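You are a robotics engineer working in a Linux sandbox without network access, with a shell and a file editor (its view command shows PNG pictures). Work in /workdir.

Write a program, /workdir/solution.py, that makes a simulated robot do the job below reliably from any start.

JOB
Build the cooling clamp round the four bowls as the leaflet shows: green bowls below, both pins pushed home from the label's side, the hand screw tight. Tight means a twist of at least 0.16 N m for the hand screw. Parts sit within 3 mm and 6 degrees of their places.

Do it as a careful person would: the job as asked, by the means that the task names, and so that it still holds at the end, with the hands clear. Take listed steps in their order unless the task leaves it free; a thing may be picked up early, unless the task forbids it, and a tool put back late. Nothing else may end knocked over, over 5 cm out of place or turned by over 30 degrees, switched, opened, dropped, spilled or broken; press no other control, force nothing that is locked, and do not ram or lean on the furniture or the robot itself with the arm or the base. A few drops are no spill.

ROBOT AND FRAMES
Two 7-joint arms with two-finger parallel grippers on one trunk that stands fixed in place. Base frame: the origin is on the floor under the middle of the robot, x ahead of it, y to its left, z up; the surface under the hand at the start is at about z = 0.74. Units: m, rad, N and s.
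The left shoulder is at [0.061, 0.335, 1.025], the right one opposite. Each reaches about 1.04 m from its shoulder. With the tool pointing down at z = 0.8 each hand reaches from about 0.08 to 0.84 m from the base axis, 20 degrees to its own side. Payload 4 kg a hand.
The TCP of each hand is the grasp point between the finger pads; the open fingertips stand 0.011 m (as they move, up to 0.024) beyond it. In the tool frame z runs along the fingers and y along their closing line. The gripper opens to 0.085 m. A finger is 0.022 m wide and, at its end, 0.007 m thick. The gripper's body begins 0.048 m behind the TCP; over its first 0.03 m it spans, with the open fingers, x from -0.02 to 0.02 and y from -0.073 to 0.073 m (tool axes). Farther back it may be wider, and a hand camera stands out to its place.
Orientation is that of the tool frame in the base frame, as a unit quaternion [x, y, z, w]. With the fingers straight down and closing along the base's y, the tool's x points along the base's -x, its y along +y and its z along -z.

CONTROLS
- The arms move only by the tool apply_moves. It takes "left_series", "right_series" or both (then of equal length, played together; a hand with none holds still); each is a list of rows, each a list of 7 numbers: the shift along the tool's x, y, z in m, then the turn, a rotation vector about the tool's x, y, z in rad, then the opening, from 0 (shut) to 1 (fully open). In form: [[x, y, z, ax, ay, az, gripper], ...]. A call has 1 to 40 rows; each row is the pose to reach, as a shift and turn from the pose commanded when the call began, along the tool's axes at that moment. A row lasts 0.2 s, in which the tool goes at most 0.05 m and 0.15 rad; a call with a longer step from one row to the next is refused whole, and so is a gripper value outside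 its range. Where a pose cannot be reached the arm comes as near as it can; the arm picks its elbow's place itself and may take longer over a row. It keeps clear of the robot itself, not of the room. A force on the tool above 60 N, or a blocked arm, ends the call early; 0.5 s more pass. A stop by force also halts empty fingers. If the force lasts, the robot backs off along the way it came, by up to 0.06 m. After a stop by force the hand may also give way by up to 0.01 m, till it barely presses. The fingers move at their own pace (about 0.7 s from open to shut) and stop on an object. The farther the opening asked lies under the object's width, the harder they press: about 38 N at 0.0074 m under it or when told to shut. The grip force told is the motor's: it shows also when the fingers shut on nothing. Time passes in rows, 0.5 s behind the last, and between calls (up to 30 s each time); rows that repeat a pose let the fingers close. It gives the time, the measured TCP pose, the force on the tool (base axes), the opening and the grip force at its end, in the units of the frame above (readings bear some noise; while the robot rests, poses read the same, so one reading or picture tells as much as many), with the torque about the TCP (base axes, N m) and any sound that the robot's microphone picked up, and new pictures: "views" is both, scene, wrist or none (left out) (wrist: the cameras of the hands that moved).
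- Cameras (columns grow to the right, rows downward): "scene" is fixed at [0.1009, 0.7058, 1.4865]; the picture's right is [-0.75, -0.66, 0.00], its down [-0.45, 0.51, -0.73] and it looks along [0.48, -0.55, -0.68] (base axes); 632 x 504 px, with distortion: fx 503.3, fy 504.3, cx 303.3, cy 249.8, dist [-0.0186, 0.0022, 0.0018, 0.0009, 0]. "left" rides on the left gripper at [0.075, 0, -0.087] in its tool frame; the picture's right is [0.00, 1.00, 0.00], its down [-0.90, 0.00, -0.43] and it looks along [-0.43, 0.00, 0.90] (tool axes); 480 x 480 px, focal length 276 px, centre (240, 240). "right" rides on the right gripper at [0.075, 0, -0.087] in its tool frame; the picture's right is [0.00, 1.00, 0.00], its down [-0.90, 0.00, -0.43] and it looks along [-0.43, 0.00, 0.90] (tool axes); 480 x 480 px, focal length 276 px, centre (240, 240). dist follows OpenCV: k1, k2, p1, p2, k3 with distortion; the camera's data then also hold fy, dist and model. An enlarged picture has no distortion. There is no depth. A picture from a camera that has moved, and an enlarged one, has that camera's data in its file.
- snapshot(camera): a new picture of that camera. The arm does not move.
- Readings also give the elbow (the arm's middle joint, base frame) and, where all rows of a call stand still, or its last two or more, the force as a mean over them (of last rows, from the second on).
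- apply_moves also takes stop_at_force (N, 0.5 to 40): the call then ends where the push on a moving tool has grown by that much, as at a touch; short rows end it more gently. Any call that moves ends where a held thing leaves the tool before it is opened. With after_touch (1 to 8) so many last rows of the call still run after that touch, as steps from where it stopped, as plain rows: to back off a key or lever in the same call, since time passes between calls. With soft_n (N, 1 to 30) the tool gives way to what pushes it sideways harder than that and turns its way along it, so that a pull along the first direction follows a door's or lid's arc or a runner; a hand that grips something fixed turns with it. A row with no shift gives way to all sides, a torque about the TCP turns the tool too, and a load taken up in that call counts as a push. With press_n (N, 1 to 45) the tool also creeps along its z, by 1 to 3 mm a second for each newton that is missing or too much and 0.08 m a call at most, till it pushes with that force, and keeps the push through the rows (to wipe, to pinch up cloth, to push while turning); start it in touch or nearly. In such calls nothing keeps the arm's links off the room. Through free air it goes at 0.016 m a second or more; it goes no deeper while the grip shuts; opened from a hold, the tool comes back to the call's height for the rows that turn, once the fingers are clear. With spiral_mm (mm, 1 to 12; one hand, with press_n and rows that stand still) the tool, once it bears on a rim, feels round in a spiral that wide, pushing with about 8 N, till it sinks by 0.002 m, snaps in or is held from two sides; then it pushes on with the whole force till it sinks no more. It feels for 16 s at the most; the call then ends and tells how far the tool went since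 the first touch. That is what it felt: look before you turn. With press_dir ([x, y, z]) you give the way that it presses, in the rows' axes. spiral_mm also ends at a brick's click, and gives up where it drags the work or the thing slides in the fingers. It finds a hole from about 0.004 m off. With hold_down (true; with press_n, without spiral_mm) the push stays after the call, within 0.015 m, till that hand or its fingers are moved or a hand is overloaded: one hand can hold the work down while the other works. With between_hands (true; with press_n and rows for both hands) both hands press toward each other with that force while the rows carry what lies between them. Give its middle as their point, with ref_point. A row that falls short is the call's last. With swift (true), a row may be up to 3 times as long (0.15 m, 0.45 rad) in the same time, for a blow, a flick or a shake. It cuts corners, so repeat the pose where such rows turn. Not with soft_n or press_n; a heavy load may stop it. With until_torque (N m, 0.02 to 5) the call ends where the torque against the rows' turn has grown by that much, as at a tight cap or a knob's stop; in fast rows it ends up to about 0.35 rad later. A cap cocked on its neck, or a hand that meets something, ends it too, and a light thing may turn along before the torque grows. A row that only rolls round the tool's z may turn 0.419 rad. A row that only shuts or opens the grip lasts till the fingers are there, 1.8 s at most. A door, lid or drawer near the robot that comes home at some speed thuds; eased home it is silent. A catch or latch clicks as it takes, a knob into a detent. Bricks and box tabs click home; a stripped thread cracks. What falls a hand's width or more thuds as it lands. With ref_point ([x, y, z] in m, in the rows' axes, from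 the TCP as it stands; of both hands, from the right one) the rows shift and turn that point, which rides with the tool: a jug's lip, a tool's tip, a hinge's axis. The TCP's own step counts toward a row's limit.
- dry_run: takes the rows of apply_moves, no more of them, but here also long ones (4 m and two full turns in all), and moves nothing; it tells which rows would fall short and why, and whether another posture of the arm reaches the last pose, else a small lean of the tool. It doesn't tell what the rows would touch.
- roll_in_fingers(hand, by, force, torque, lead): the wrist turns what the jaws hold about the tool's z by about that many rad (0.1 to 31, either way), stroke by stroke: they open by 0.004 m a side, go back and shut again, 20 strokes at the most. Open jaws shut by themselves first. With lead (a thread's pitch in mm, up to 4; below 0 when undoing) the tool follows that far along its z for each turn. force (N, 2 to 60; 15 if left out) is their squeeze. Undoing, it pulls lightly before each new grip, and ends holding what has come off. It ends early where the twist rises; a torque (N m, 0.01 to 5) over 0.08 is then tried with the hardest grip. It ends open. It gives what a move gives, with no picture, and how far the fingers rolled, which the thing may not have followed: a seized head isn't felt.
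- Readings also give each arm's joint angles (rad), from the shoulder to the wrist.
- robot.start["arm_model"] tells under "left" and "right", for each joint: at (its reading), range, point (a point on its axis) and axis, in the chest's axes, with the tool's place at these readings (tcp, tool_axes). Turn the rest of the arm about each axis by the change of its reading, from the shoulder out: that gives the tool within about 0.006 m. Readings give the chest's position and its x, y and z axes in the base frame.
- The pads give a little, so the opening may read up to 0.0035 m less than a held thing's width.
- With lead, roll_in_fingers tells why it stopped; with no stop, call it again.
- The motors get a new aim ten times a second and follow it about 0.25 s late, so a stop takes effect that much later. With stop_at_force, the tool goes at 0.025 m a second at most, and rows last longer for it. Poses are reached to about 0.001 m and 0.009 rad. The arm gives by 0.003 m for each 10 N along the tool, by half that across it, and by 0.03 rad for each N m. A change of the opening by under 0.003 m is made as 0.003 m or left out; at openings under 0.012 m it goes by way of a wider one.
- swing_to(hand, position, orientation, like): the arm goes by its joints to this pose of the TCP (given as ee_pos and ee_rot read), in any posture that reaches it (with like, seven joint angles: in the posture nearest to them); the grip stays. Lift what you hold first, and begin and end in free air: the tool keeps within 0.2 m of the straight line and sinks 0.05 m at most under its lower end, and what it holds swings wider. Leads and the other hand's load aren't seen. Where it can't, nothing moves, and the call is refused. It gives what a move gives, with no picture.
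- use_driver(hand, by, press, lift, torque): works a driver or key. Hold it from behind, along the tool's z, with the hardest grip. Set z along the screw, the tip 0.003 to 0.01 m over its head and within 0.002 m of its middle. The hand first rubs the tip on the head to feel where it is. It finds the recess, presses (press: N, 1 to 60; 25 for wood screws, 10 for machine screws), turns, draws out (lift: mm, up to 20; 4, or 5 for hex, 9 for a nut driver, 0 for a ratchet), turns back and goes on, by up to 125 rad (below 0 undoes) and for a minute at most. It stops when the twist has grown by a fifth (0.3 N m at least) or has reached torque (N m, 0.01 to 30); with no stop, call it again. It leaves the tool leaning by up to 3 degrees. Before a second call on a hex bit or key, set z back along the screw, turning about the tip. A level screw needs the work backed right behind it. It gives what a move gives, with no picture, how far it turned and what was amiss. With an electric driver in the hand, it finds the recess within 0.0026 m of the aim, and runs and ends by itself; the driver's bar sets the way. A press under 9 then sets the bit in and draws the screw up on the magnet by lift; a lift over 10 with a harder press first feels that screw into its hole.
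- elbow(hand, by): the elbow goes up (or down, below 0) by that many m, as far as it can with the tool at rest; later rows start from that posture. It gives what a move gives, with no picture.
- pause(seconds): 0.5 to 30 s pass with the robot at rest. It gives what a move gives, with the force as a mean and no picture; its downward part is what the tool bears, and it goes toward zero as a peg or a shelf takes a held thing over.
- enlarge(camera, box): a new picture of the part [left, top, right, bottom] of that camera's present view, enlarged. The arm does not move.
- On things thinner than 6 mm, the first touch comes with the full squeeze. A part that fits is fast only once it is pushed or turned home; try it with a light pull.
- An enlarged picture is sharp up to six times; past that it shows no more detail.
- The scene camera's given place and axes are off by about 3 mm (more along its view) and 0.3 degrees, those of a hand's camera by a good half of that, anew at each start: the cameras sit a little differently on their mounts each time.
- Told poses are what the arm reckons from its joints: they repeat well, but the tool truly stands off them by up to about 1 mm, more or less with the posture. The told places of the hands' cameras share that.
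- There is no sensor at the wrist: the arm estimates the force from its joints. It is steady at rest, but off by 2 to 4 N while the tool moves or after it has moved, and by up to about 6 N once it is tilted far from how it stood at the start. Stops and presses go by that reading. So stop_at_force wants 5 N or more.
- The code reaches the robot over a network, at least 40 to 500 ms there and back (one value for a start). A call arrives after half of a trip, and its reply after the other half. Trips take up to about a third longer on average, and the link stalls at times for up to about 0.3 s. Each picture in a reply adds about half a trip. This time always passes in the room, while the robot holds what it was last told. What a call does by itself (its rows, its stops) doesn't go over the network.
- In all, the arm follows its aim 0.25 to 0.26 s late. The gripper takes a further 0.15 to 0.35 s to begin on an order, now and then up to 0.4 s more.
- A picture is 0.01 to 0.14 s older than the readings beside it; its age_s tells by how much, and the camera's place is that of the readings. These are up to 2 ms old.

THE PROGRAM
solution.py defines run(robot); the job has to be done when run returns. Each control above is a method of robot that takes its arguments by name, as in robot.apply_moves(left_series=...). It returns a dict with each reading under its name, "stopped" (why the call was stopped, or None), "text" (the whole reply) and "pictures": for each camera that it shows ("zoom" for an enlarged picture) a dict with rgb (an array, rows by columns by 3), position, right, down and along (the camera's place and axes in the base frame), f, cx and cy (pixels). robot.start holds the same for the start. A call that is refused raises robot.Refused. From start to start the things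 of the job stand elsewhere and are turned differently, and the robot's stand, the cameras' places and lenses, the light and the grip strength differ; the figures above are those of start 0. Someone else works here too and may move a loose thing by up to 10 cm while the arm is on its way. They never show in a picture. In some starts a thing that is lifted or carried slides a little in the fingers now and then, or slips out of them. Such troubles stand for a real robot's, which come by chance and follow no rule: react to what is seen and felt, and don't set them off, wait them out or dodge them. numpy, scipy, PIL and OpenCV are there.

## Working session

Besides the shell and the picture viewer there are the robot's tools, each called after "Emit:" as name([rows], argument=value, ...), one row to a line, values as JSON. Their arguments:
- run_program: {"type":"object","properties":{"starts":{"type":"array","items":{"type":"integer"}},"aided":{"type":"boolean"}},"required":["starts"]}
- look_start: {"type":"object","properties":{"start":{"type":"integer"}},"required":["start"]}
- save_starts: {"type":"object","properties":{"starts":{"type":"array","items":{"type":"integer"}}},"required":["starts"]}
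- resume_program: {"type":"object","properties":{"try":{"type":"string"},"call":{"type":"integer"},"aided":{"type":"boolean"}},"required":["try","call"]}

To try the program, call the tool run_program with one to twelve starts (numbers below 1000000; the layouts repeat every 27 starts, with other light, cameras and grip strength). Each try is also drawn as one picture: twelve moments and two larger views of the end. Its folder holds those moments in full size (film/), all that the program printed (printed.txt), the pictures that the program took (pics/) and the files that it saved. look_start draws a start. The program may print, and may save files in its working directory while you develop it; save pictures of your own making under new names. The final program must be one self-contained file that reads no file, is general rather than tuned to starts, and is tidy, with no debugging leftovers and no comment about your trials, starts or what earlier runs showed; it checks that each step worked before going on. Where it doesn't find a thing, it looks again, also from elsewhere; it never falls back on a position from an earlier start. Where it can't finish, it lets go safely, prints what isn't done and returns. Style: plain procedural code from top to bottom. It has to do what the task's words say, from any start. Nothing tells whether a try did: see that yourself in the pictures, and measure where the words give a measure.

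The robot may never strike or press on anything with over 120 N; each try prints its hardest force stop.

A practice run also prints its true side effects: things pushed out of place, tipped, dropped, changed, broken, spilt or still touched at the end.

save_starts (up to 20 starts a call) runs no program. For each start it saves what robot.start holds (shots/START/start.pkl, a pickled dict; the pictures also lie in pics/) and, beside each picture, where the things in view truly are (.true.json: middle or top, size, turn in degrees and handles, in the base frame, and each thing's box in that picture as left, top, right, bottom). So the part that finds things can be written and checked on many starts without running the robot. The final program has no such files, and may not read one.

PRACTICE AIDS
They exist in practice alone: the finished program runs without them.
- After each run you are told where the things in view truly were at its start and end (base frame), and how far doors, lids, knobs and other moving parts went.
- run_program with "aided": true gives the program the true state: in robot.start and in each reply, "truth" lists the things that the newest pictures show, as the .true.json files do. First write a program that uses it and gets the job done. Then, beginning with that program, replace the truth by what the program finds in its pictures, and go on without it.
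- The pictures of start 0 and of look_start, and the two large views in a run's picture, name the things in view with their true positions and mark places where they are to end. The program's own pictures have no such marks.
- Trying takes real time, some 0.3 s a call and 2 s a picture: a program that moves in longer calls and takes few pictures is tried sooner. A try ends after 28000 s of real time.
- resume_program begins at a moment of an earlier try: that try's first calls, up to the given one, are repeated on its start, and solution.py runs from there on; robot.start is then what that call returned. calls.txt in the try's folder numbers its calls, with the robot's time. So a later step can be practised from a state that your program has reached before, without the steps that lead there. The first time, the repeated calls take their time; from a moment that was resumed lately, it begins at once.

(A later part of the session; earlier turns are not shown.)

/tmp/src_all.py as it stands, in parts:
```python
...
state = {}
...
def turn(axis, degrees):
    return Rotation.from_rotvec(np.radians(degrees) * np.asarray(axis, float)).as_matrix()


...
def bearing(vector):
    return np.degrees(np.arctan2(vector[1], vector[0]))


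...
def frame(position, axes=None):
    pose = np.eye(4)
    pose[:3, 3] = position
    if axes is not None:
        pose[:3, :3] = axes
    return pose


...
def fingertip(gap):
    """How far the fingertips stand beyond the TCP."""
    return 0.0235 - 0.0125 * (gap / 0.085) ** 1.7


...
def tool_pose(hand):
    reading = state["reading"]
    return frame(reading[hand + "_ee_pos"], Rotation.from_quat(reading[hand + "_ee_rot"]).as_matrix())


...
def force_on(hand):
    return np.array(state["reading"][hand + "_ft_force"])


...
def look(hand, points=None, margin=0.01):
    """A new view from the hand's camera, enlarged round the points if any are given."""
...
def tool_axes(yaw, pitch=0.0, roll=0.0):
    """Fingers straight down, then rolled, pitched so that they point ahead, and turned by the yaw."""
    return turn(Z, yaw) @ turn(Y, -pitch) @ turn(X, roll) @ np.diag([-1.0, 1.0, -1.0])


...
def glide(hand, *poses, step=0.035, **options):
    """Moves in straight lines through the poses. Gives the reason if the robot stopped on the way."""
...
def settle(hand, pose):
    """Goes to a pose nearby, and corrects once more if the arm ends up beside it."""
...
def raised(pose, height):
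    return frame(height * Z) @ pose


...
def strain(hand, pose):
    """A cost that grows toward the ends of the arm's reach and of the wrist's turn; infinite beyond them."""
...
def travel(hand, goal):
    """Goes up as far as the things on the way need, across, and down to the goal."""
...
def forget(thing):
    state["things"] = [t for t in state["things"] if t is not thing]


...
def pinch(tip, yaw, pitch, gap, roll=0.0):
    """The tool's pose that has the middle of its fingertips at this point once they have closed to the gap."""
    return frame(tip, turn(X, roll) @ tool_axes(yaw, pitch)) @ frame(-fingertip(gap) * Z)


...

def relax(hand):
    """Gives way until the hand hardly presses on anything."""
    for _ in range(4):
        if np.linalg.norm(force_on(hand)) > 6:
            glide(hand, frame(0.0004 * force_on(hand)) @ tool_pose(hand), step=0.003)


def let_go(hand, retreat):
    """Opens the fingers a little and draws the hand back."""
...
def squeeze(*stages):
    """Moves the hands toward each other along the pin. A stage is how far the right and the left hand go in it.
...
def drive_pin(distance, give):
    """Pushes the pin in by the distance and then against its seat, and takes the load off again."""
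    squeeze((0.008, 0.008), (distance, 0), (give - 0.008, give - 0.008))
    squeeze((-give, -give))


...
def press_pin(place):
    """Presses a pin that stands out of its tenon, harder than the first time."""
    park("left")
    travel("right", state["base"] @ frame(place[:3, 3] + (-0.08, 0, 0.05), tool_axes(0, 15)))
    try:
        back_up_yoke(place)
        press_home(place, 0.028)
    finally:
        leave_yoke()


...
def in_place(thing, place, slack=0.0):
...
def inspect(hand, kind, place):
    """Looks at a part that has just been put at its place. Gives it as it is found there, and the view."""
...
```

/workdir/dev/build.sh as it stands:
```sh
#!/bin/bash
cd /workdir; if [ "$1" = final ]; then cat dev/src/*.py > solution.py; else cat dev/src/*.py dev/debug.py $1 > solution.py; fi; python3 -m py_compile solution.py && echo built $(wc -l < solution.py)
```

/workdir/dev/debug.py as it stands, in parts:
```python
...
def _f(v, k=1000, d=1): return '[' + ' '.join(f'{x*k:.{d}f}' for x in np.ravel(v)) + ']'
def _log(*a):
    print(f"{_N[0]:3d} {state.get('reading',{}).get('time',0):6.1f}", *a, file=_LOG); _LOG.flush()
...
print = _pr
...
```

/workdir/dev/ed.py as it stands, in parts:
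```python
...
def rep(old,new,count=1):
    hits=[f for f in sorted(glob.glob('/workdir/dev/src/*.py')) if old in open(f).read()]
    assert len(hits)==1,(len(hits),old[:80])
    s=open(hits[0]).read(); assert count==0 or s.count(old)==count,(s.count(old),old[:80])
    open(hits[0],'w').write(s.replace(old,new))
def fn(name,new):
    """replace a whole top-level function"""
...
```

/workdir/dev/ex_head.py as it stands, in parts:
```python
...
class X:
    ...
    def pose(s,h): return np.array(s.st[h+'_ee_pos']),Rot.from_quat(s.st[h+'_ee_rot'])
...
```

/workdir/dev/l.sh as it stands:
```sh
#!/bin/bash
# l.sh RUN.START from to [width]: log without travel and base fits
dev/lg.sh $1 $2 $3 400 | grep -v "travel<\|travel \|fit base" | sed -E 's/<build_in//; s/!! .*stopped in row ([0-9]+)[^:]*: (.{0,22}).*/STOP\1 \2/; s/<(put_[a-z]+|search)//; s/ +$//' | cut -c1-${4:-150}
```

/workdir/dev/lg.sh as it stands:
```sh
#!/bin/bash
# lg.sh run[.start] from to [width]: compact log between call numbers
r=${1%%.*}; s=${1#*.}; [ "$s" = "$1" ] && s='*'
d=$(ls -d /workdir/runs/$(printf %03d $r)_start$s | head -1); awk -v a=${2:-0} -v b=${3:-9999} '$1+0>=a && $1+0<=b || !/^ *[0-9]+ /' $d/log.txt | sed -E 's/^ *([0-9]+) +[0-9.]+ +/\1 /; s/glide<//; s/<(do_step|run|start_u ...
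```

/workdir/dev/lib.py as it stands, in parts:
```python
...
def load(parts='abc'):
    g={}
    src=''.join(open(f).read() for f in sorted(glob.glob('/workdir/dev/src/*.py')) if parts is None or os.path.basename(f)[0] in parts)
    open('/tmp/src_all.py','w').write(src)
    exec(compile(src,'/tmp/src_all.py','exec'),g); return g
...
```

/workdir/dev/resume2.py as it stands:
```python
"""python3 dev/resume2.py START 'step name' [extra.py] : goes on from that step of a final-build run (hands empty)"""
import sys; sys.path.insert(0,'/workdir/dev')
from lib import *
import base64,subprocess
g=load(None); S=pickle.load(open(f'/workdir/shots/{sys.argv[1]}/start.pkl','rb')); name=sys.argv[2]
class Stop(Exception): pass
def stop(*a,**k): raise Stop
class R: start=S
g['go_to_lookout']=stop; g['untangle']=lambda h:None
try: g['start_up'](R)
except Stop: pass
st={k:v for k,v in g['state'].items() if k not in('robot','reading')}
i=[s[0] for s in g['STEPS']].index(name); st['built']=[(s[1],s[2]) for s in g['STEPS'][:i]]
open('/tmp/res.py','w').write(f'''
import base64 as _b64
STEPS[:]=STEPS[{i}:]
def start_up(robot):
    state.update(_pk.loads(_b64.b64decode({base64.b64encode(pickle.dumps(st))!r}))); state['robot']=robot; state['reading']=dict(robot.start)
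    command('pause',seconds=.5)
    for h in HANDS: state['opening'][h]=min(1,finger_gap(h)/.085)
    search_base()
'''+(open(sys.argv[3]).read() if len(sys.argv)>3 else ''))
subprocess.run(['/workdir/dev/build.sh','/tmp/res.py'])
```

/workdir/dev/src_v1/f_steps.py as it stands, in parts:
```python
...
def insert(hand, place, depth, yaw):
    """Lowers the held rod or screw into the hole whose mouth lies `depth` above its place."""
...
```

Emit:
resume_program(try="036_start270030", call=479, aided=true)

```text
start 270030: the program ran to its end; ended at 1069 s after 120 calls; force stops 0; side effects: none; picture: runs/038_start270030/film.png
truly, at the start (base frame, m): guide rod middle [0.735, 0.005, 0.789], turned -90.0 degrees; guide rod middle [0.735, -0.05, 0.789], turned -90.0 degrees; guide rod middle [0.735, -0.105, 0.789], turned -90.0 degrees; guide rod middle [0.735, -0.16, 0.789], turned -90.0 degrees; green foil bowl middle [0.783, 0.595, 0.769], turned -38.0 degrees; green foil bowl middle [0.538, 0.397, 0.769], turned -90.0 degrees; gold foil bowl middle [0.702, 0.397, 0.769], turned -90.0 degrees; gold foil bowl middle [0.538, 0.559, 0.769], turned -90.0 degrees; wooden former middle [0.625, -0.07, 0.78], turned -90.0 degrees; yoke bar middle [0.71, 0.18, 0.759], turned -90.0 degrees; locking pin middle [0.519, -0.005, 0.767], turned -90.0 degrees; locking pin middle [0.519, -0.07, 0.767], turned -90.0 degrees; hand screw middle [0.505, -0.15, 0.777], turned 90.0 degrees; clamp base middle [0.545, 0.18, 0.815], turned -90.0 degrees; clamp parts board middle [0.62, 0.18, 0.759], turned -90.0 degrees
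truly, at the end (base frame, m): guide rod middle [0.602, 0.133, 0.799], turned -85.0 degrees; guide rod middle [0.61, 0.235, 0.799], turned -35.0 degrees; guide rod middle [0.507, 0.243, 0.799], turned -94.0 degrees; guide rod middle [0.5, 0.141, 0.799], turned -94.0 degrees; green foil bowl middle [0.555, 0.187, 0.783], turned -27.0 degrees; green foil bowl middle [0.555, 0.187, 0.779], turned -32.0 degrees; gold foil bowl middle [0.555, 0.188, 0.787], turned -56.0 degrees; gold foil bowl middle [0.555, 0.189, 0.791], turned -54.0 degrees; wooden former middle [0.556, 0.188, 0.806], turned -94.0 degrees; yoke bar middle [0.554, 0.187, 0.851], turned -94.0 degrees; locking pin middle [0.546, 0.086, 0.862], turned -96.0 degrees; locking pin middle [0.555, 0.289, 0.861], turned -91.0 degrees; hand screw middle [0.505, -0.15, 0.777], turned 90.0 degrees; clamp base middle [0.555, 0.188, 0.815], turned -94.0 degrees; clamp parts board middle [0.62, 0.18, 0.759], turned -90.0 degrees; cooling clamp leaflet middle [0.89, 0.18, 0.873], turned -90.0 degrees
Traceback (most recent call last):
  File "solution.py", line 1960, in run
    try: _run(robot)
         ~~~~^^^^^^^
  File "solution.py", line 1867, in run
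    if not build_in(kind, place, put):
           ~~~~~~~~^^^^^^^^^^^^^^^^^^
  File "solution.py", line 1948, in _bi
    r = _build_in(kind, place, put)
  File "solution.py", line 1752, in build_in
    press_pin(place)
    ~~~~~~~~~^^^^^^^
  File "solution.py", line 1682, in press_pin
    press_home(place, 0.028)
    ~~~~~~~~~~^^^^^^^^^^^^^^
  File "solution.py", line 1993, in press_home
    raise SystemError('stop')
SystemError: stop
```

```bash
cd /workdir; dev/l.sh 038.270030 0 200 260 | grep -v " fit " | tail -70; grep -c . runs/038_start270030/log.txt
```

```text
1498dev/lg.sh: line 4: printf: 038: invalid octal number
ls: cannot access '/workdir/runs/003_start270030': No such file or directory
awk: fatal: cannot open file `/log.txt' for reading: No such file or directory
```

```bash
cd /workdir && dev/l.sh 38.270030 0 200 260 | grep -v " fit " | tail -70 | cut -c1-250
```

```text
1 R start_up 0 [504.8 246 941.5] yaw -135 F [1 1.7 -3.1] gap 85.1/0 J[0.7 1.1 -1 0.6 1 1.5 -0.4]
17 ===== pin 2
90 L lower<back_up_yoke 13 [550.1 223.5 884.2] yaw 178 F [-2.5 -1.5 1] gap 12.8/0  STOP13 the force on the tool
91 L back_up_yoke<press_pin 10 [602.9 288 879] yaw 178 F [-1.5 -0.8 -1.7] gap 13.1/0
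92 L settle<back_up_yoke 3 [602.7 287.4 864.8] yaw 178 F [-1.4 -1.2 -0.3] gap 13.1/0
93 L settle<back_up_yoke 3 [579.9 287.1 864.4] yaw 178 F [-0.2 -1.5 -1.9] gap 13.1/0
94 L settle<back_up_yoke 2 [580.4 288.7 864.6] yaw 178 F [-0.3 -0.9 -2.2] gap 13.1/0
95 R press_home<press_pin 3 [456.5 291 905.3] yaw -2 F [2 -0.1 -0.5] gap 0/21
96 R settle<press_home 4 [456.3 290.5 880.8] yaw -2 F [1.3 1.2 -2.7] gap 0/21
96 home [502.4 289.3 880.7] base [549.4 185.6 762] -1.9764073249162093
97 R press_home<press_pin 13 [492.5 289.7 880.4] yaw -2 F [-1 1.4 -4.2] gap 0/21  STOP12 the force on the tool
101 L squeeze<press_home<press_pin 15 [578.8 288.8 864.8] yaw 178 F [10.5 -3.7 -6] gap 13.1/0  !! ['right hand out of reach, approached as far as the arm can: row 7 (row 7: joint 4 at its end (1 is at the shoulder); short by 0.004 m and 0 rad)']
101 R (both) [493.5 291.4 881.1] F [-16.9 -0.9 -1.7] gap 0
102 truth [(' pin', '[545 84 862]', -94, 5), (' pin', '[544 289 861]', -96, 5), ('base', '[549 186 815]', -92, 0)]
103 R press_home<press_pin 0 [493.6 291.5 881] yaw -1 F [-16.6 -0.6 -1.7] gap 0/18 J[1.1 1.4 -1.1 0 1.4 1.6 2.1]
103 mean F [10.5 -3.6 -6] [-16.6 -0.6 -1.7] [0.3272, 0.4739, 1.316] [0.2719, 0.0223, 1.1151]
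107 L squeeze<press_home<press_pin 11 [600.3 287.8 864.1] yaw 178 F [-2.2 -0.8 -0.9] gap 13.1/0
107 R (both) [478.6 288.9 880.5] F [2.8 -0.7 -3.1] gap 0
108 truth [(' pin', '[545 84 862]', -94, 5), (' pin', '[544 288 861]', -92, 5), ('base', '[549 186 815]', -92, 0)]
109 L squeeze<press_home<press_pin 21 [589.5 287.8 864.8] yaw 178 F [12.2 -2.3 -5] gap 13.1/1  !! ['right hand out of reach, approached as far as the arm can: row 14 (row 14: joint 4 at its end (1 is at the shoulder); short by 0.004 m and 0 rad)']
109 R (both) [504.6 289.7 880] F [-11.3 0.5 -0.2] gap 0
110 truth [(' pin', '[546 86 862]', -96, 5), (' pin', '[555 290 861]', -92, 5), ('base', '[555 188 815]', -94, 0)]
111 R press_home<press_pin 0 [504.7 289.9 880] yaw -1 F [-11.2 0.7 -0.2] gap 0/18 J[1 1.4 -1.1 0 1.4 1.6 2.1]
111 mean F [12.1 -2.2 -4.9] [-11.2 0.7 -0.2] [0.334, 0.472, 1.3111] [0.2781, 0.0189, 1.1141]
115 L squeeze<press_home<press_pin 13 [617.5 287.2 863.5] yaw 178 F [-1.9 -1.2 -1.5] gap 13.1/0
115 R (both) [482 287 879.3] F [2 0.7 -2.4] gap 0
116 truth [(' pin', '[546 86 862]', -96, 5), (' pin', '[555 289 861]', -91, 5), ('base', '[555 188 815]', -94, 0)]
117 R press_home<press_pin 7 [471.3 286.8 919.3] yaw -2 F [0.1 2.2 -3.2] gap 0/21
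118 L leave_yoke<press_pin 8 [641.7 286.6 914.6] yaw 178 F [-1.4 -0.1 -2.5] gap 13.1/0
120 Traceback (most recent call last):
  File "solution.py", line 1960, in run
    try: _run(robot)
         ~~~~^^^^^^^
  File "solution.py", line 1867, in run
    if not build_in(kind, place, put):
           ~~~~~~~~^^^^^^^^^^^^^^^^^^
  File "solution.py", line 1948, in _bi
    r = _build_in(kind, place, put)
  File "solution.py", line 1752, in build_in
    press_pin(place)
    ~~~~~~~~~^^^^^^^
  File "solution.py", line 1682, in press_pin
    press_home(place, 0.028)
    ~~~~~~~~~~^^^^^^^^^^^^^^
  File "solution.py", line 1993, in press_home
    raise SystemError('stop')
SystemError: stop

120 END real 522 cpu 101 views 46
```

```bash
cd /workdir && cat dev/lib.py | head -40; python3 - <<'EOF'
import glob,json,re
import numpy as np
B=[]
for f in sorted(glob.glob('shots/*/pics/*scene.true.json')):
    T=json.load(open(f)); T=T if isinstance(T,list) else T.get('things',T)
    for t in T:
        if t['name']=='clamp base': B.append((int(f.split('/')[1])%27,*t['centre'][:2],t['yaw']))
B=np.array(B); print(len(B), sorted(set(map(tuple,B.round(3).tolist()))))
EOF
```

```text
import glob,json,pickle,sys,os
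import numpy as np
from PIL import Image, ImageDraw
def load(parts='abc'):
    g={}
    src=''.join(open(f).read() for f in sorted(glob.glob('/workdir/dev/src/*.py')) if parts is None or os.path.basename(f)[0] in parts)
    open('/tmp/src_all.py','w').write(src)
    exec(compile(src,'/tmp/src_all.py','exec'),g); return g
def shot(s,h):
    st=pickle.load(open(f'/workdir/shots/{s}/start.pkl','rb'))
    T=json.load(open(f'/workdir/shots/{s}/pics/000_{h}.true.json'))['things']
    return st,st['pictures'][h],T
def draw(g,view,items,k=2,gain=1.0,box=None):
    c=view['colour']; G=c[...,0]-(c[...,1]+c[...,2])/3
    rgb=np.clip((np.exp(np.dstack([G+c[...,1],G,G+c[...,2]])+5.1)-8)*gain,0,255).astype(np.uint8)
    im=Image.fromarray(rgb); o=np.zeros(2)
    if box is not None: im=im.crop(box); o=np.array(box[:2])
    im=im.resize((int(im.size[0]*k),int(im.size[1]*k)),Image.BICUBIC); d=ImageDraw.Draw(im)
    for outline,pose,col in items:
        rows=outline(g['carry'](np.linalg.inv(pose),view['eye'])); P=g['carry'](pose,rows[:,:3])
        P=P[g['visible'](view,P,g['project'](view,P))]
        for u,v in (g['project'](view,P)+0.5-o)*k: d.ellipse([u-1,v-1,u+1,v+1],fill=col)
    return im
def montage(ims,cols,out='/tmp/a.png',labels=None):
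    w=max(i.size[0] for i in ims);h=max(i.size[1] for i in ims)
    M=Image.new('RGB',(w*cols,h*((len(ims)+cols-1)//cols)))
    for i,im in enumerate(ims):
        M.paste(im,(w*(i%cols),h*(i//cols)))
        if labels: ImageDraw.Draw(M).text((w*(i%cols)+3,h*(i//cols)+3),labels[i],fill=(255,255,0))
    M.save(out)
np.set_printoptions(precision=4,suppress=True,linewidth=180)
def residuals(g,view,outline,pose,reach=6,faint=0.05):
    """per point offset (mm, along image normal = outward) ; nan if unseen"""
    rows=outline(g['carry'](np.linalg.inv(pose),view['eye'])); P=g['carry'](pose,rows[:,:3]); px=g['project'](view,P)
    d=g['unit'](g['project'](view,P+1e-4*rows[:,3:6]@pose[:3,:3].T)-px); n=d[:,::-1]*[-1,1]
    c,step=g['edge_profiles'](view,px,n,rows[:,6:],reach); r=np.arange(len(c))
    pk=np.argmax(c*np.exp(-0.5*((np.arange(33)-16)/7.)**2),1).clip(1,31); b,t,a=(c[r,pk+k] for k in(-1,0,1))
    off=(pk-16+(0.5*(a-b)/np.maximum(2*t-a-b,1e-6)).clip(-1,1))*step*np.linalg.norm(P-view['eye'],axis=1)/view['f']*1000
    ok=(t>faint)&g['visible'](view,P,px)
    return np.where(ok,off,np.nan)
103 [(0.0, 0.545, 0.03, -90.0), (1.0, 0.545, 0.08, -90.0), (2.0, 0.545, 0.08, -90.0), (3.0, 0.545, 0.18, -90.0), (4.0, 0.545, 0.13, -90.0), (5.0, 0.545, 0.08, -90.0), (6.0, 0.545, 0.08, -90.0), (7.0, 0.545, 0.08, -90.0), (8.0, 0.545, 0.18, -90.0), (9.0, 0.545, 0.08, -90.0), (10.0, 0.545, 0.08, -90.0), (11.0, 0.545, 0.08, -90.0), (12.0, 0.545, 0.08, -90.0), (13.0, 0.545, 0.03, -90.0), (14.0, 0.545, -0.02, -90.0), (15.0, 0.545, 0.08, -90.0), (16.0, 0.545, 0.08, -90.0), (17.0, 0.545, 0.13, -90.0), (18.0, 0.545, 0.08, -90.0), (19.0, 0.545, 0.08, -90.0), (20.0, 0.545, 0.08, -90.0), (21.0, 0.545, 0.08, -90.0), (22.0, 0.545, 0.08, -90.0), (23.0, 0.545, 0.08, -90.0), (24.0, 0.545, 0.03, -90.0),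 (25.0, 0.545, 0.08, -90.0), (26.0, 0.545, 0.18, -90.0)]
```

```bash
cd /workdir && cat dev/ed.py && python3 - <<'EOF'
import sys; sys.path.insert(0,'dev')
from ed import *
fn('press_home','''def pressing_pose(place):
    """The right hand's pose with its shut fingertips on the head of a pin that is home.

    The hand leans to its own side as far as the arm needs to have some reach left for pressing.
    """
    poses = [state["base"] @ frame(place[:3, 3], turn(X, roll)) @ pinch((-0.0285, 0, -0.004), 0, 15, 0)
             for roll in range(0, 31, 5)]
    return min(poses, key=lambda pose: strain("right", frame(0.02 * X) @ pose) + 4 * abs(pose[2, 1]))


def press_home(place, give):
    """Feels for the head of a pin that is in its tenon with the shut fingertips, and presses it home."""
    ahead, home = state["base"][:3, 0], pressing_pose(place)
    start = frame(-0.046 * ahead) @ home
    state["opening"]["right"] = 0.0
    glide("right", raised(start, 0.03), raised(start, 0.025), step=0.012)
    settle("right", start)
    glide("right", home, step=0.004, stop_at_force=6)
    drive_pin((home - tool_pose("right"))[:3, 3] @ ahead, give)
    away = frame(-0.01 * ahead) @ tool_pose("right")
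    glide("right", away, raised(away, 0.04), step=0.01)
''')
rep('''    travel("right", state["base"] @ frame(place[:3, 3] + (-0.08, 0, 0.05), tool_axes(0, 15)))''','''    travel("right", frame((-0.045, 0, 0.035)) @ pressing_pose(place))''')
rep('''def relax(hand):
    """Gives way until the hand hardly presses on anything."""
    for _ in range(4):
        if np.linalg.norm(force_on(hand)) > 6:
            glide(hand, frame(0.0004 * force_on(hand)) @ tool_pose(hand), step=0.003)


''','')
EOF
python3 - <<'EOF'
import sys; sys.path.insert(0,'/workdir/dev')
from lib import *
g=load(None); st=g['state']
st['shoulder']={'left':np.array([.061,.335,1.025]),'right':np.array([.061,-.335,1.025])}
for y0 in (-0.02,0.03,0.08,0.13,0.18,0.2,0.25):
    st['base']=g['frame']((0.545,y0,0.762))
    for s in g['STEPS'][10:12]:
        p=g['pressing_pose'](s[2]); 
        fork=st['base']@g['frame']((0.0275,*s[2][1:3,3]),g['tool_axes'](180,0,30))
        print(y0,s[0],p[:3,3],'roll %.0f'%np.degrees(np.arcsin(abs(p[2,1]))),'len %.3f'%np.linalg.norm(g['from_shoulder']('right',g['frame'](0.022*g['X'])@p)),'left len %.3f'%np.linalg.norm(g['from_shoulder']('left',fork)))
EOF
```

```text
import glob
def rep(old,new,count=1):
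    hits=[f for f in sorted(glob.glob('/workdir/dev/src/*.py')) if old in open(f).read()]
    assert len(hits)==1,(len(hits),old[:80])
    s=open(hits[0]).read(); assert count==0 or s.count(old)==count,(s.count(old),old[:80])
    open(hits[0],'w').write(s.replace(old,new))
def fn(name,new):
    """replace a whole top-level function"""
    import re
    hits=[f for f in sorted(glob.glob('/workdir/dev/src/*.py')) if re.search(r'^def '+name+r'\(',open(f).read(),re.M)]
    assert len(hits)==1,(name,hits)
    s=open(hits[0]).read(); a=re.search(r'^def '+name+r'\(',s,re.M).start()
    m=re.search(r'\n\n\n(?=\S)',s[a:]); b=a+m.start() if m else len(s.rstrip('\n'))
    new=new.strip('\n')
    open(hits[0],'w').write(s[:a]+new+s[b:] if new else (s[:a]+s[b+3:] if m else s[:a].rstrip('\n')+'\n'))
-0.02 pin 1 [ 0.4944 -0.122   0.8807] roll 0 len 0.458 left len 0.603
-0.02 pin 2 [0.4944 0.082  0.8807] roll 0 len 0.582 left len 0.531
0.03 pin 1 [ 0.4944 -0.072   0.8807] roll 0 len 0.484 left len 0.580
0.03 pin 2 [0.4944 0.132  0.8807] roll 0 len 0.619 left len 0.524
0.08 pin 1 [ 0.4944 -0.022   0.8807] roll 0 len 0.513 left len 0.560
0.08 pin 2 [0.4944 0.182  0.8807] roll 0 len 0.657 left len 0.522
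0.13 pin 1 [0.4944 0.028  0.8807] roll 0 len 0.545 left len 0.544
0.13 pin 2 [0.4944 0.2288 0.8804] roll 10 len 0.652 left len 0.525
0.18 pin 1 [0.4944 0.078  0.8807] roll 0 len 0.579 left len 0.532
0.18 pin 2 [0.4944 0.2772 0.8801] roll 15 len 0.669 left len 0.532
0.2 pin 1 [0.4944 0.098  0.8807] roll 0 len 0.594 left len 0.529
0.2 pin 2 [0.4944 0.2956 0.8796] roll 20 len 0.662 left len 0.536
0.25 pin 1 [0.4944 0.148  0.8807] roll 0 len 0.631 left len 0.523
0.25 pin 2 [0.4944 0.3427 0.8782] roll 30 len 0.658 left len 0.550
```

```bash
cd /workdir && echo "_SPY = True" > /tmp/ex_spy.py && python3 dev/resume2.py 270030 'pin 2' /tmp/ex_spy.py
```

```text
built 1975
```

Emit:
resume_program(try="036_start270030", call=479, aided=true)

```text
start 270030: the program ran to its end; ended at 1437 s after 207 calls; force stops 0; side effects: none; picture: runs/039_start270030/film.png
truly, at the start (base frame, m): guide rod middle [0.735, 0.005, 0.789], turned -90.0 degrees; guide rod middle [0.735, -0.05, 0.789], turned -90.0 degrees; guide rod middle [0.735, -0.105, 0.789], turned -90.0 degrees; guide rod middle [0.735, -0.16, 0.789], turned -90.0 degrees; green foil bowl middle [0.783, 0.595, 0.769], turned -38.0 degrees; green foil bowl middle [0.538, 0.397, 0.769], turned -90.0 degrees; gold foil bowl middle [0.702, 0.397, 0.769], turned -90.0 degrees; gold foil bowl middle [0.538, 0.559, 0.769], turned -90.0 degrees; wooden former middle [0.625, -0.07, 0.78], turned -90.0 degrees; yoke bar middle [0.71, 0.18, 0.759], turned -90.0 degrees; locking pin middle [0.519, -0.005, 0.767], turned -90.0 degrees; locking pin middle [0.519, -0.07, 0.767], turned -90.0 degrees; hand screw middle [0.505, -0.15, 0.777], turned 90.0 degrees; clamp base middle [0.545, 0.18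, 0.815], turned -90.0 degrees; clamp parts board middle [0.62, 0.18, 0.759], turned -90.0 degrees
truly, at the end (base frame, m): guide rod middle [0.599, 0.142, 0.799], turned -83.0 degrees; guide rod middle [0.602, 0.245, 0.799], turned -32.0 degrees; guide rod middle [0.5, 0.248, 0.799], turned -92.0 degrees; guide rod middle [0.496, 0.146, 0.799], turned -92.0 degrees; green foil bowl middle [0.549, 0.195, 0.783], turned -25.0 degrees; green foil bowl middle [0.549, 0.195, 0.779], turned -30.0 degrees; gold foil bowl middle [0.549, 0.195, 0.787], turned -53.0 degrees; gold foil bowl middle [0.549, 0.196, 0.791], turned -52.0 degrees; wooden former middle [0.55, 0.196, 0.806], turned -91.0 degrees; yoke bar middle [0.549, 0.196, 0.851], turned -92.0 degrees; locking pin middle [0.545, 0.093, 0.862], turned -93.0 degrees; locking pin middle [0.551, 0.297, 0.862], turned -92.0 degrees; hand screw middle [0.549, 0.196, 0.857], turned 70.0 degrees
The pin is not quite in its place.
The pin is not quite in its place.
The pin is not quite in its place.
The pin is not quite in its place.
The clamp is built and the hand screw is tight.
```

```bash
cd /workdir && dev/l.sh 39.270030 80 175 260 | grep -v " fit " | grep -E "squeeze|both|truth|PRINT|press_home|===" | cut -c1-200
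```

```text
86 R press_home<press_pin 3 [456.1 288.4 904.4] yaw -5 F [1.5 1.5 -5.5] gap 0/22  !! ['stops so far: 1']
87 R settle<press_home 4 [456 288.4 880.2] yaw -5 F [0.8 2.8 -5.5] gap 0/23  !! ['stops so far: 1']
88 R press_home<press_pin 13 [496 288.7 880.8] yaw -5 F [-4.4 1.8 -4.2] gap 0/18  !! ['stops so far: 1']
89 L squeeze<drive_pin<press_home 14 [579.4 293.4 865.8] yaw 178 F [-1.4 -1.9 -1.9] gap 12.8/0  STOP14 the arm was blocked; t
89 R (both) [498.8 293.6 881.1] F [1 1.8 -4.5] gap 0
90 truth [(' pin', '[545 89 862]', -94, 5), (' pin', '[548 293 862]', -96, 3), ('base', '[550 191 815]', -92, 0)]
91 L squeeze<drive_pin<press_home 11 [606.9 292.8 865.1] yaw 178 F [-2.5 -1.3 -1.5] gap 13.1/0  !! ['stops so far: 2']
91 R (both) [471.3 295.1 881] F [4 2.4 -4.2] gap 0
92 truth [(' pin', '[545 89 862]', -94, 5), (' pin', '[548 293 862]', -96, 3), ('base', '[550 191 815]', -92, 0)]
93 R press_home<press_pin 8 [461.3 295.7 921] yaw -4 F [2 0.9 -3.4] gap 0/22  !! ['stops so far: 2']
100 PRINT The pin is not quite in its place.
109 R press_home<press_pin 3 [456 290.5 904.6] yaw -5 F [3.4 -1.1 -5.4] gap 0/23  !! ['stops so far: 2']
110 R settle<press_home 4 [457.1 289.1 880.1] yaw -5 F [2 0.7 -3.7] gap 0/22  !! ['stops so far: 2']
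111 R settle<press_home 2 [456.5 291.1 879.7] yaw -5 F [1.5 0.1 -4.4] gap 0/22  !! ['stops so far: 2']
112 R press_home<press_pin 13 [496.9 288.6 879.9] yaw -5 F [-0.4 1.8 -4.9] gap 0/23  STOP13 the force on the tool
113 L squeeze<drive_pin<press_home 13 [579.1 295.5 865.5] yaw 178 F [30.6 -8.6 -5.2] gap 12.8/0  !! ['stops so far: 2']
113 R (both) [499.4 294.1 879.4] F [-28.4 -6.8 -1.4] gap 0
114 truth [(' pin', '[545 91 862]', -94, 5), (' pin', '[548 295 862]', -97, 4), ('base', '[549 193 815]', -92, 0)]
115 L squeeze<drive_pin<press_home 11 [581.2 292.4 863.3] yaw 177 F [-3.2 0 -0.8] gap 13.1/0  !! ['stops so far: 2']
115 R (both) [498.5 290.9 879] F [-1.8 5 -5.1] gap 0
116 truth [(' pin', '[545 91 862]', -94, 5), (' pin', '[549 296 862]', -92, 3), ('base', '[549 193 815]', -92, 0)]
117 R press_home<press_pin 8 [491.7 289.8 919] yaw -5 F [2.3 1.9 -5.4] gap 0/22  !! ['stops so far: 2']
124 PRINT The pin is not quite in its place.
133 R press_home<press_pin 3 [456.6 292.4 904.9] yaw -5 F [0.3 1.1 -4.6] gap 0/23  !! ['stops so far: 2']
134 R settle<press_home 4 [456.9 291.6 880] yaw -5 F [1.1 1.2 -4] gap 0/23  !! ['stops so far: 2']
135 R settle<press_home 2 [457.3 292.8 880.2] yaw -5 F [2.3 0.7 -4.6] gap 0/23  !! ['stops so far: 2']
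136 R press_home<press_pin 13 [498 291.4 880.4] yaw -5 F [0.9 1.5 -5.5] gap 0/22  STOP13 the force on the tool
137 L squeeze<drive_pin<press_home 13 [579 297.9 865.9] yaw 178 F [29.6 -7.8 -5] gap 12.8/0  !! ['stops so far: 2']
137 R (both) [500.7 297.4 879.8] F [-28.3 -7.6 -1.4] gap 0
138 truth [(' pin', '[545 93 862]', -94, 5), (' pin', '[550 297 862]', -97, 4), ('base', '[549 195 815]', -92, 0)]
139 L squeeze<drive_pin<press_home 11 [580.8 294.9 862.6] yaw 178 F [-1.4 -1.2 -1.8] gap 13.1/0  !! ['stops so far: 2']
139 R (both) [500.8 293.5 879.3] F [0.6 2.3 -4.9] gap 0
140 truth [(' pin', '[545 93 862]', -94, 5), (' pin', '[551 297 862]', -92, 4), ('base', '[549 195 815]', -92, 0)]
141 R press_home<press_pin 7 [492.8 292.5 919] yaw -5 F [1.1 -0.9 -3.5] gap 0/22  !! ['stops so far: 2']
149 ===== result pin 2 True
149 ===== hand screw
```

```bash
cd /workdir && grep -n "stopped\|blocked\|STOP" runs/039_start270030/log.txt | cut -c1-420 | head -12; awk '$1>=74 && $1<=92' runs/039_start270030/log.txt | grep -v " fit " | cut -c1-260
```

```text
220: 32  881.4 L glide<lower<back_up_yoke 14 [550.4 223.5 884.3] yaw 178 F [-1.3 -3.2 0.3] gap 12.8/0  !! ["stopped in row 14 (left hand): the force on the tool changed by as much as was asked; the commanded pose now lies on the row's line, as far along as the tool got"]
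227: 39  893.5 R glide<press_home<press_pin 13 [492.5 282.9 878.5] yaw -4 F [0.7 2.1 -4.6] gap 0.0/20  !! ["stopped in row 12 (right hand): the force on the tool changed by as much as was asked; the commanded pose now lies on the row's line, as far along as the tool got"]
228: 40  897.7 L squeeze<drive_pin<press_home 15 [578.8 290.5 866.0] yaw 178 F [-0.6 -1.6 -0.9] gap 12.8/0  !! ['stops so far: 1', 'stopped in row 15 (right hand): the arm was blocked; the commanded pose is now the measured one']
246: 55  935.7 L glide<lower<back_up_yoke 14 [550.1 225.5 884.7] yaw 178 F [-1.7 -1.5 1.1] gap 12.8/0  !! ['stops so far: 1', "stopped in row 14 (left hand): the force on the tool changed by as much as was asked; the commanded pose now lies on the row's line, as far along as the tool got"]
253: 62  947.6 R glide<press_home<press_pin 13 [493.4 285.8 879.7] yaw -4 F [1.4 2.4 -4.9] gap 0.0/23  !! ['stops so far: 1', "stopped in row 12 (right hand): the force on the tool changed by as much as was asked; the commanded pose now lies on the row's line, as far along as the tool got"]
282: 89 1009.1 L squeeze<drive_pin<press_home 14 [579.4 293.4 865.8] yaw 178 F [-1.4 -1.9 -1.9] gap 12.8/0  !! ['stops so far: 2', 'stopped in row 14 (right hand): the arm was blocked; the commanded pose is now the measured one']
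307:112 1059.9 R glide<press_home<press_pin 13 [496.9 288.6 879.9] yaw -5 F [-0.4 1.8 -4.9] gap 0.0/23  !! ['stops so far: 2', "stopped in row 13 (right hand): the force on the tool changed by as much as was asked; the commanded pose now lies on the row's line, as far along as the tool got"]
334:136 1114.2 R glide<press_home<press_pin 13 [498.0 291.4 880.4] yaw -5 F [0.9 1.5 -5.5] gap 0.0/22  !! ['stops so far: 2', "stopped in row 13 (right hand): the force on the tool changed by as much as was asked; the commanded pose now lies on the row's line, as far along as the tool got"]
402:200 1425.0 L turn_knob<tighten_screw<run 0 [548.9 195.1 885.9] yaw 146 F [1.4 0.0 -0.9] gap 57.9/0 J[0.2 0.6 -0.1 1.5 0.1 1.0 0.2] !! ['stops so far: 2', 'fingers rolled: 9.931', 'strokes: 6', 'stopped: the twist at the wrist rose to the torque asked for']
 75  974.1 PRINT The pin is not quite in its place.
 76  980.2 R glide<travel<press_pin 25 [459.0 284.4 915.8] yaw -10 F [1.8 2.0 -5.9] gap 84.8/0 J[0.6 1.2 -1.3 1.1 1.4 1.2 1.3] !! ['stops so far: 1']
 77  981.3 R glide<travel<press_pin 3 [457.6 287.0 915.1] yaw -5 F [0.1 2.0 -5.2] gap 84.8/0 J[0.6 1.2 -1.3 1.1 1.4 1.2 1.4] !! ['stops so far: 1']
 78  987.0 L glide<travel<back_up_yoke 25 [545.8 283.3 924.4] yaw 156 F [-1.1 1.7 -1.1] gap 13.1/0 J[-0.4 0.6 -0.4 1.5 -0.2 1.1 0.6] !! ['stops so far: 1']
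 79  989.0 L glide<travel<back_up_yoke 7 [550.5 226.2 905.5] yaw 178 F [-3.3 -0.6 -1.7] gap 13.1/0 J[-0.3 0.7 -0.4 1.6 -0.3 1.0 0.3] !! ['stops so far: 1']
 80  992.3 L glide<lower<back_up_yoke 14 [550.3 227.1 883.6] yaw 178 F [-2.6 -0.4 3.6] gap 13.1/0  !! ['stops so far: 1']
 81  994.9 L glide<back_up_yoke<press_pin 10 [602.0 290.6 877.7] yaw 178 F [-2.0 -1.2 -0.5] gap 13.1/0  !! ['stops so far: 1']
 82  996.0 L glide<settle<back_up_yoke 3 [602.3 290.6 864.7] yaw 178 F [-1.9 -0.6 -1.1] gap 13.1/0  !! ['stops so far: 1']
 83  997.0 L glide<settle<back_up_yoke 2 [602.8 291.0 865.4] yaw 178 F [-0.9 -1.7 -1.2] gap 13.1/0  !! ['stops so far: 1']
 84  998.1 L glide<settle<back_up_yoke 3 [580.1 291.7 865.4] yaw 178 F [-1.7 -1.3 0.0] gap 13.1/0  !! ['stops so far: 1']
 85  999.1 L glide<settle<back_up_yoke 2 [580.8 291.8 864.6] yaw 178 F [0.0 -1.7 -1.1] gap 13.1/0  !! ['stops so far: 1']
 86 1000.7 R glide<press_home<press_pin 3 [456.1 288.4 904.4] yaw -5 F [1.5 1.5 -5.5] gap 0.0/22  !! ['stops so far: 1']
 87 1002.1 R glide<settle<press_home 4 [456.0 288.4 880.2] yaw -5 F [0.8 2.8 -5.5] gap 0.0/23  !! ['stops so far: 1']
 88 1005.2 R glide<press_home<press_pin 13 [496.0 288.7 880.8] yaw -5 F [-4.4 1.8 -4.2] gap 0.0/18  !! ['stops so far: 1']
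 89 1009.1 L squeeze<drive_pin<press_home 14 [579.4 293.4 865.8] yaw 178 F [-1.4 -1.9 -1.9] gap 12.8/0  !! ['stops so far: 2', 'stopped in row 14 (right hand): the arm was blocked; the commanded pose is now the measured one']
 89 1009.1 R (both) [498.8 293.6 881.1] F [1.0 1.8 -4.5] gap 0.0
 90 1009.1    truth [(' pin', '[545 89 862]', -94.0, 5), (' pin', '[548 293 862]', -96.0, 3), ('base', '[550 191 815]', -92.0, 0)]
 91 1011.9 L squeeze<drive_pin<press_home 11 [606.9 292.8 865.1] yaw 178 F [-2.5 -1.3 -1.5] gap 13.1/0  !! ['stops so far: 2']
 91 1011.9 R (both) [471.3 295.1 881.0] F [4.0 2.4 -4.2] gap 0.0
 92 1011.9    truth [(' pin', '[545 89 862]', -94.0, 5), (' pin', '[548 293 862]', -96.0, 3), ('base', '[550 191 815]', -92.0, 0)]
```

View /workdir/runs/039_start270030/film.png

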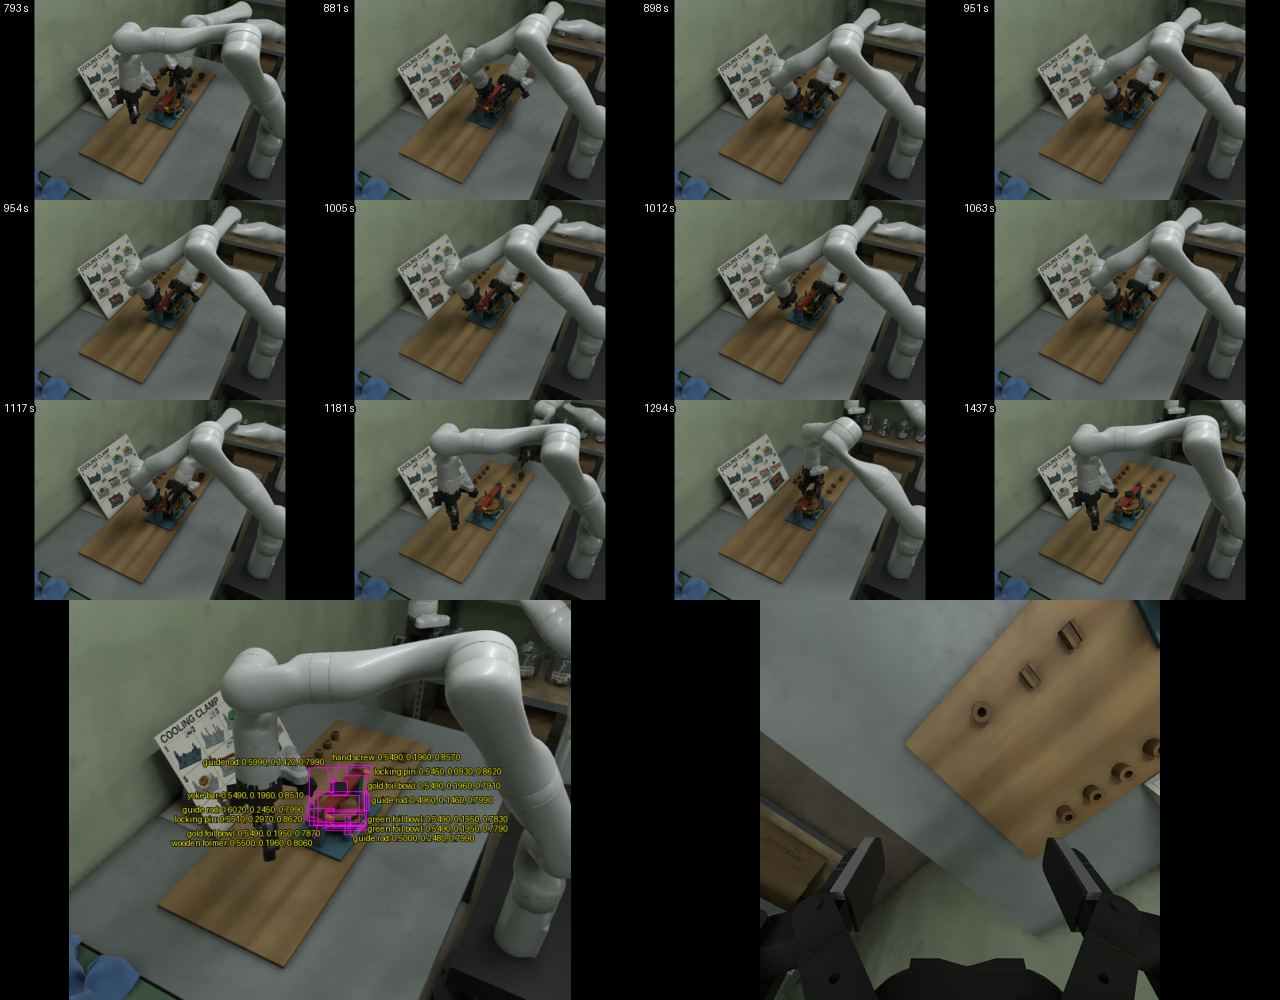

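```bash
cd /workdir && ls runs | tr '\n' ' ' | cut -c1-1500; echo; for r in $(ls -d runs/0{26,27,28,29,35}_* 2>/dev/null | head -14); do [ -f $r/log.txt ] && { echo $r; grep -A1 "squeeze<drive_pin<press_home" $r/log.txt | grep -E "squeeze|both" | awk 'NR%4==1||NR%4==2' | cut -c1-150; }; done
```

```text
003_start0 004_start0 005_start0 006_start0 007_start0 008_start0 009_start0 010_start0 011_start0 012_start0 013_start0 014_start0 015_start0 016_start0 017_start1 017_start2 018_start1 019_start1 019_start2 019_start3 019_start4 020_start10 020_start11 020_start12 020_start13 020_start14 020_start17 020_start3 020_start5 020_start6 020_start7 020_start8 020_start9 021_start1 021_start10 021_start12 021_start13 021_start14 021_start15 021_start16 021_start17 021_start18 021_start2 021_start4 021_start8 022_start12 023_start12 024_start19 024_start20 024_start21 024_start22 024_start23 024_start24 024_start25 024_start26 024_start31 024_start35 024_start41 024_start44 025_start108 025_start109 025_start110 025_start111 025_start112 025_start113 025_start114 025_start115 025_start116 025_start117 025_start118 025_start119 026_start111 027_start111 028_start108 028_start109 028_start110 028_start111 028_start112 028_start113 028_start114 028_start115 028_start116 028_start117 028_start118 028_start119 029_start114 030_start120 030_start121 030_start122 030_start123 030_start124 030_start125 030_start126 030_start127 030_start128 030_start129 030_start130 030_start131 035_start125 035_start71028 036_start270024 036_start270025 036_start270026 036_start270027 036_start270028 036_start270029 036_start270030 036_start270031 036_start270032 036_start270033 036_start270034 036_start270035 038_start270030 039_start270030 

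runs/028_start108
389  758.8 L squeeze<drive_pin<press_home 13 [572.1 -67.6 866.5] yaw 181 F [28.6 -8.8 -5.0] gap 12.0/0  
389  758.8 R (both) [495.2 -69.0 879.9] F [-36.3 -4.4 7.4] gap 0.0
446  876.1 L squeeze<drive_pin<press_home 10 [560.6 138.6 865.1] yaw 181 F [20.9 -1.2 -2.2] gap 13.2/0  
446  876.1 R (both) [508.7 136.2 882.2] F [-9.8 -1.5 0.0] gap 0.0
runs/028_start109
397  646.2 L squeeze<drive_pin<press_home 13 [572.4 -17.5 867.4] yaw 181 F [29.4 -7.6 -8.4] gap 12.7/0  
397  646.2 R (both) [496.0 -18.2 880.9] F [-35.1 -6.0 8.3] gap 0.0
453  747.5 L squeeze<drive_pin<press_home 13 [573.1 188.8 864.6] yaw 180 F [27.9 -3.5 -5.2] gap 13.2/0  
453  747.5 R (both) [489.8 189.0 880.6] F [-33.1 -10.5 7.2] gap 0.0
476  802.4 L squeeze<drive_pin<press_home 12 [574.5 189.6 865.7] yaw 180 F [28.6 -5.2 -7.2] gap 13.2/0  
476  802.4 R (both) [493.8 192.6 881.9] F [-33.9 -9.9 9.2] gap 0.0
498  856.9 L squeeze<drive_pin<press_home 11 [575.5 192.3 866.2] yaw 180 F [27.6 -3.3 -4.1] gap 13.2/0  
498  856.9 R (both) [498.5 194.2 881.2] F [-31.0 -5.9 5.6] gap 0.0
runs/028_start110
410  658.3 L squeeze<drive_pin<press_home 13 [573.9 -15.5 866.7] yaw 181 F [26.1 -7.4 -6.5] gap 12.7/0  
410  658.3 R (both) [498.2 -19.0 880.7] F [-32.6 -2.8 6.5] gap 0.0
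471  762.4 L squeeze<drive_pin<press_home 13 [572.1 187.8 866.9] yaw 181 F [28.8 -6.7 -6.1] gap 12.3/0  
471  762.4 R (both) [495.6 187.2 880.3] F [-28.8 -4.0 4.4] gap 0.0
runs/028_start111
440  825.7 L squeeze<drive_pin<press_home 14 [574.5 85.0 867.0] yaw 180 F [31.9 -9.1 -6.8] gap 12.8/0  
440  825.7 R (both) [497.8 84.1 879.3] F [-27.3 -8.5 6.0] gap 0.0
497  940.2 L squeeze<drive_pin<press_home 14 [573.7 288.7 865.9] yaw 179 F [31.5 -3.1 -7.3] gap 12.8/0  !! ['right hand out of reach, approached as fa
497  940.2 R (both) [496.3 289.4 880.2] F [-25.0 -7.2 5.4] gap 0.0
runs/028_start112
403  697.6 L squeeze<drive_pin<press_home 13 [571.3 31.8 867.0] yaw 180 F [29.3 -5.7 -6.0] gap 11.9/0  
403  697.6 R (both) [495.0 31.3 879.0] F [-35.7 -4.3 7.6] gap 0.0
459  804.0 L squeeze<drive_pin<press_home 15 [575.2 237.8 865.0] yaw 181 F [30.8 -5.5 -5.3] gap 12.2/0  
459  804.0 R (both) [484.2 242.4 879.4] F [-34.5 -8.0 6.9] gap 0.0
runs/028_start113
378  709.5 L squeeze<drive_pin<press_home 13 [571.5 -19.2 866.7] yaw 180 F [28.3 -7.7 -6.2] gap 12.4/0  
378  709.5 R (both) [495.7 -20.0 880.2] F [-37.9 -3.8 9.7] gap 0.0
434  825.1 L squeeze<drive_pin<press_home 13 [570.5 184.5 867.0] yaw 180 F [31.2 -7.2 -6.5] gap 12.4/0  
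434  825.1 R (both) [494.4 186.7 879.9] F [-29.6 -6.9 3.3] gap 0.0
runs/028_start114
runs/028_start115
407  841.0 L squeeze<drive_pin<press_home 13 [572.3 -17.6 866.7] yaw 181 F [29.4 -7.7 -8.8] gap 12.8/0  
407  841.0 R (both) [496.4 -19.4 880.1] F [-35.7 -4.1 8.7] gap 0.0
465  967.9 L squeeze<drive_pin<press_home 13 [570.7 187.3 866.8] yaw 180 F [32.2 -3.5 -6.5] gap 12.8/0  
465  967.9 R (both) [494.6 186.8 880.0] F [-33.8 -10.8 7.7] gap 0.0
runs/028_start116
376  611.7 L squeeze<drive_pin<press_home 13 [572.0 81.2 867.6] yaw 181 F [32.5 -6.1 -7.4] gap 12.4/0  
376  611.7 R (both) [494.6 80.7 879.9] F [-35.5 -6.7 7.5] gap 0.0
432  714.8 L squeeze<drive_pin<press_home 14 [574.4 285.7 865.0] yaw 180 F [28.4 -2.5 -9.0] gap 13.7/1  
432  714.8 R (both) [487.7 288.8 879.9] F [-35.6 -9.3 8.0] gap 0.0
456  774.0 L squeeze<drive_pin<press_home 13 [573.7 288.6 866.0] yaw 179 F [28.9 -3.1 -5.4] gap 13.7/2  
456  774.0 R (both) [496.7 288.7 875.1] F [-26.0 -5.8 -0.2] gap 0.0
runs/028_start117
404  619.0 L squeeze<drive_pin<press_home 13 [572.1 -18.9 867.2] yaw 181 F [30.0 -8.3 -5.0] gap 12.7/0  
404  619.0 R (both) [496.7 -20.0 879.6] F [-35.8 -1.6 5.0] gap 0.0
462  721.9 L squeeze<drive_pin<press_home 13 [573.8 186.5 866.7] yaw 181 F [32.0 -5.8 -6.9] gap 13.3/0  
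462  721.9 R (both) [491.5 188.1 880.1] F [-34.0 -8.4 5.7] gap 0.0
runs/028_start118
403  716.4 L squeeze<drive_pin<press_home 13 [575.7 -17.3 867.4] yaw 181 F [28.4 -3.3 -7.6] gap 13.3/0  
403  716.4 R (both) [499.1 -18.9 880.4] F [-31.9 -1.0 7.6] gap 0.0
460  828.0 L squeeze<drive_pin<press_home 14 [571.4 187.3 867.9] yaw 181 F [30.5 -5.0 -8.3] gap 12.9/0  
460  828.0 R (both) [495.4 186.7 880.1] F [-31.2 -8.1 5.2] gap 0.0
runs/028_start119
447  875.1 L squeeze<drive_pin<press_home 13 [572.3 -18.1 867.3] yaw 181 F [31.0 -6.8 -6.3] gap 12.5/0  
447  875.1 R (both) [495.5 -19.6 878.6] F [-37.1 -4.4 7.4] gap 0.0
503  994.7 L squeeze<drive_pin<press_home 13 [571.0 185.9 867.4] yaw 181 F [31.6 -4.7 -5.8] gap 12.5/0  
503  994.7 R (both) [493.8 186.2 881.2] F [-30.8 -7.6 3.8] gap 0.0
```

```bash
cd /workdir && cat > /tmp/ex_pin.py <<'EOF'
_SPY = True
_PITCH = [30]
def pressing_pose(place):
    return state["base"] @ frame(place[:3, 3] - 0.018 * X, tool_axes(0, _PITCH[0])) @ frame((0.011, 0, -fingertip(0))) 
def press_home(place, give):
    ahead, home = state["base"][:3, 0], pressing_pose(place)
    start = frame(-0.046 * ahead) @ home
    state["opening"]["right"] = 0.0
    glide("right", raised(start, 0.03), raised(start, 0.025), step=0.012)
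    settle("right", start)
    _log('home', _f(home[:3,3]), 'base', _f(state['base'][:3,3]), bearing(ahead))
    glide("right", home, step=0.004, stop_at_force=6)
    d = (home - tool_pose("right"))[:3, 3] @ ahead
    squeeze((0.008, 0.008), (d, 0))
    for k in range(4):
        squeeze((0.0035, 0.0035))
        _log('J', _f(state['reading']['left_joint angles'],1,2), _f(state['reading']['right_joint angles'],1,2))
    look('right')
    squeeze((-0.022, -0.022))
    away = frame(-0.01 * ahead) @ tool_pose("right")
    glide("right", away, raised(away, 0.04), step=0.01)
def _bi(kind, place, put):
    for p in (30, 30, 40):
        _PITCH[0] = p; _log('===== pitch', p)
        press_pin(place)
        thing, view = inspect('right', 'pin', place); _log('in place', in_place(thing, place), _f((np.linalg.inv(state['base']) @ thing['pose'])[:3,3])); forget(thing)
    raise SystemError('stop')
build_in = _bi
EOF
python3 - <<'EOF'
import sys; sys.path.insert(0,'/workdir/dev')
from lib import *
g=load(None); st=g['state']; st['base']=np.eye(4); st['shoulder']={'right':np.array([-0.4,-0.2,0.2])}
place=g['STEPS'][11][2]
print(g['pressing_pose'](place)[:3,3], (g['frame'](place[:3,3]-0.018*g['X'],g['tool_axes'](0,15))@g['frame']((0.011,0,-g['fingertip'](0))))[:3,3])
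EOF
python3 dev/resume2.py 270030 'pin 2' /tmp/ex_pin.py
```

```text
[-0.0506  0.102   0.1187] [-0.0507  0.102   0.1199]
built 2002
```

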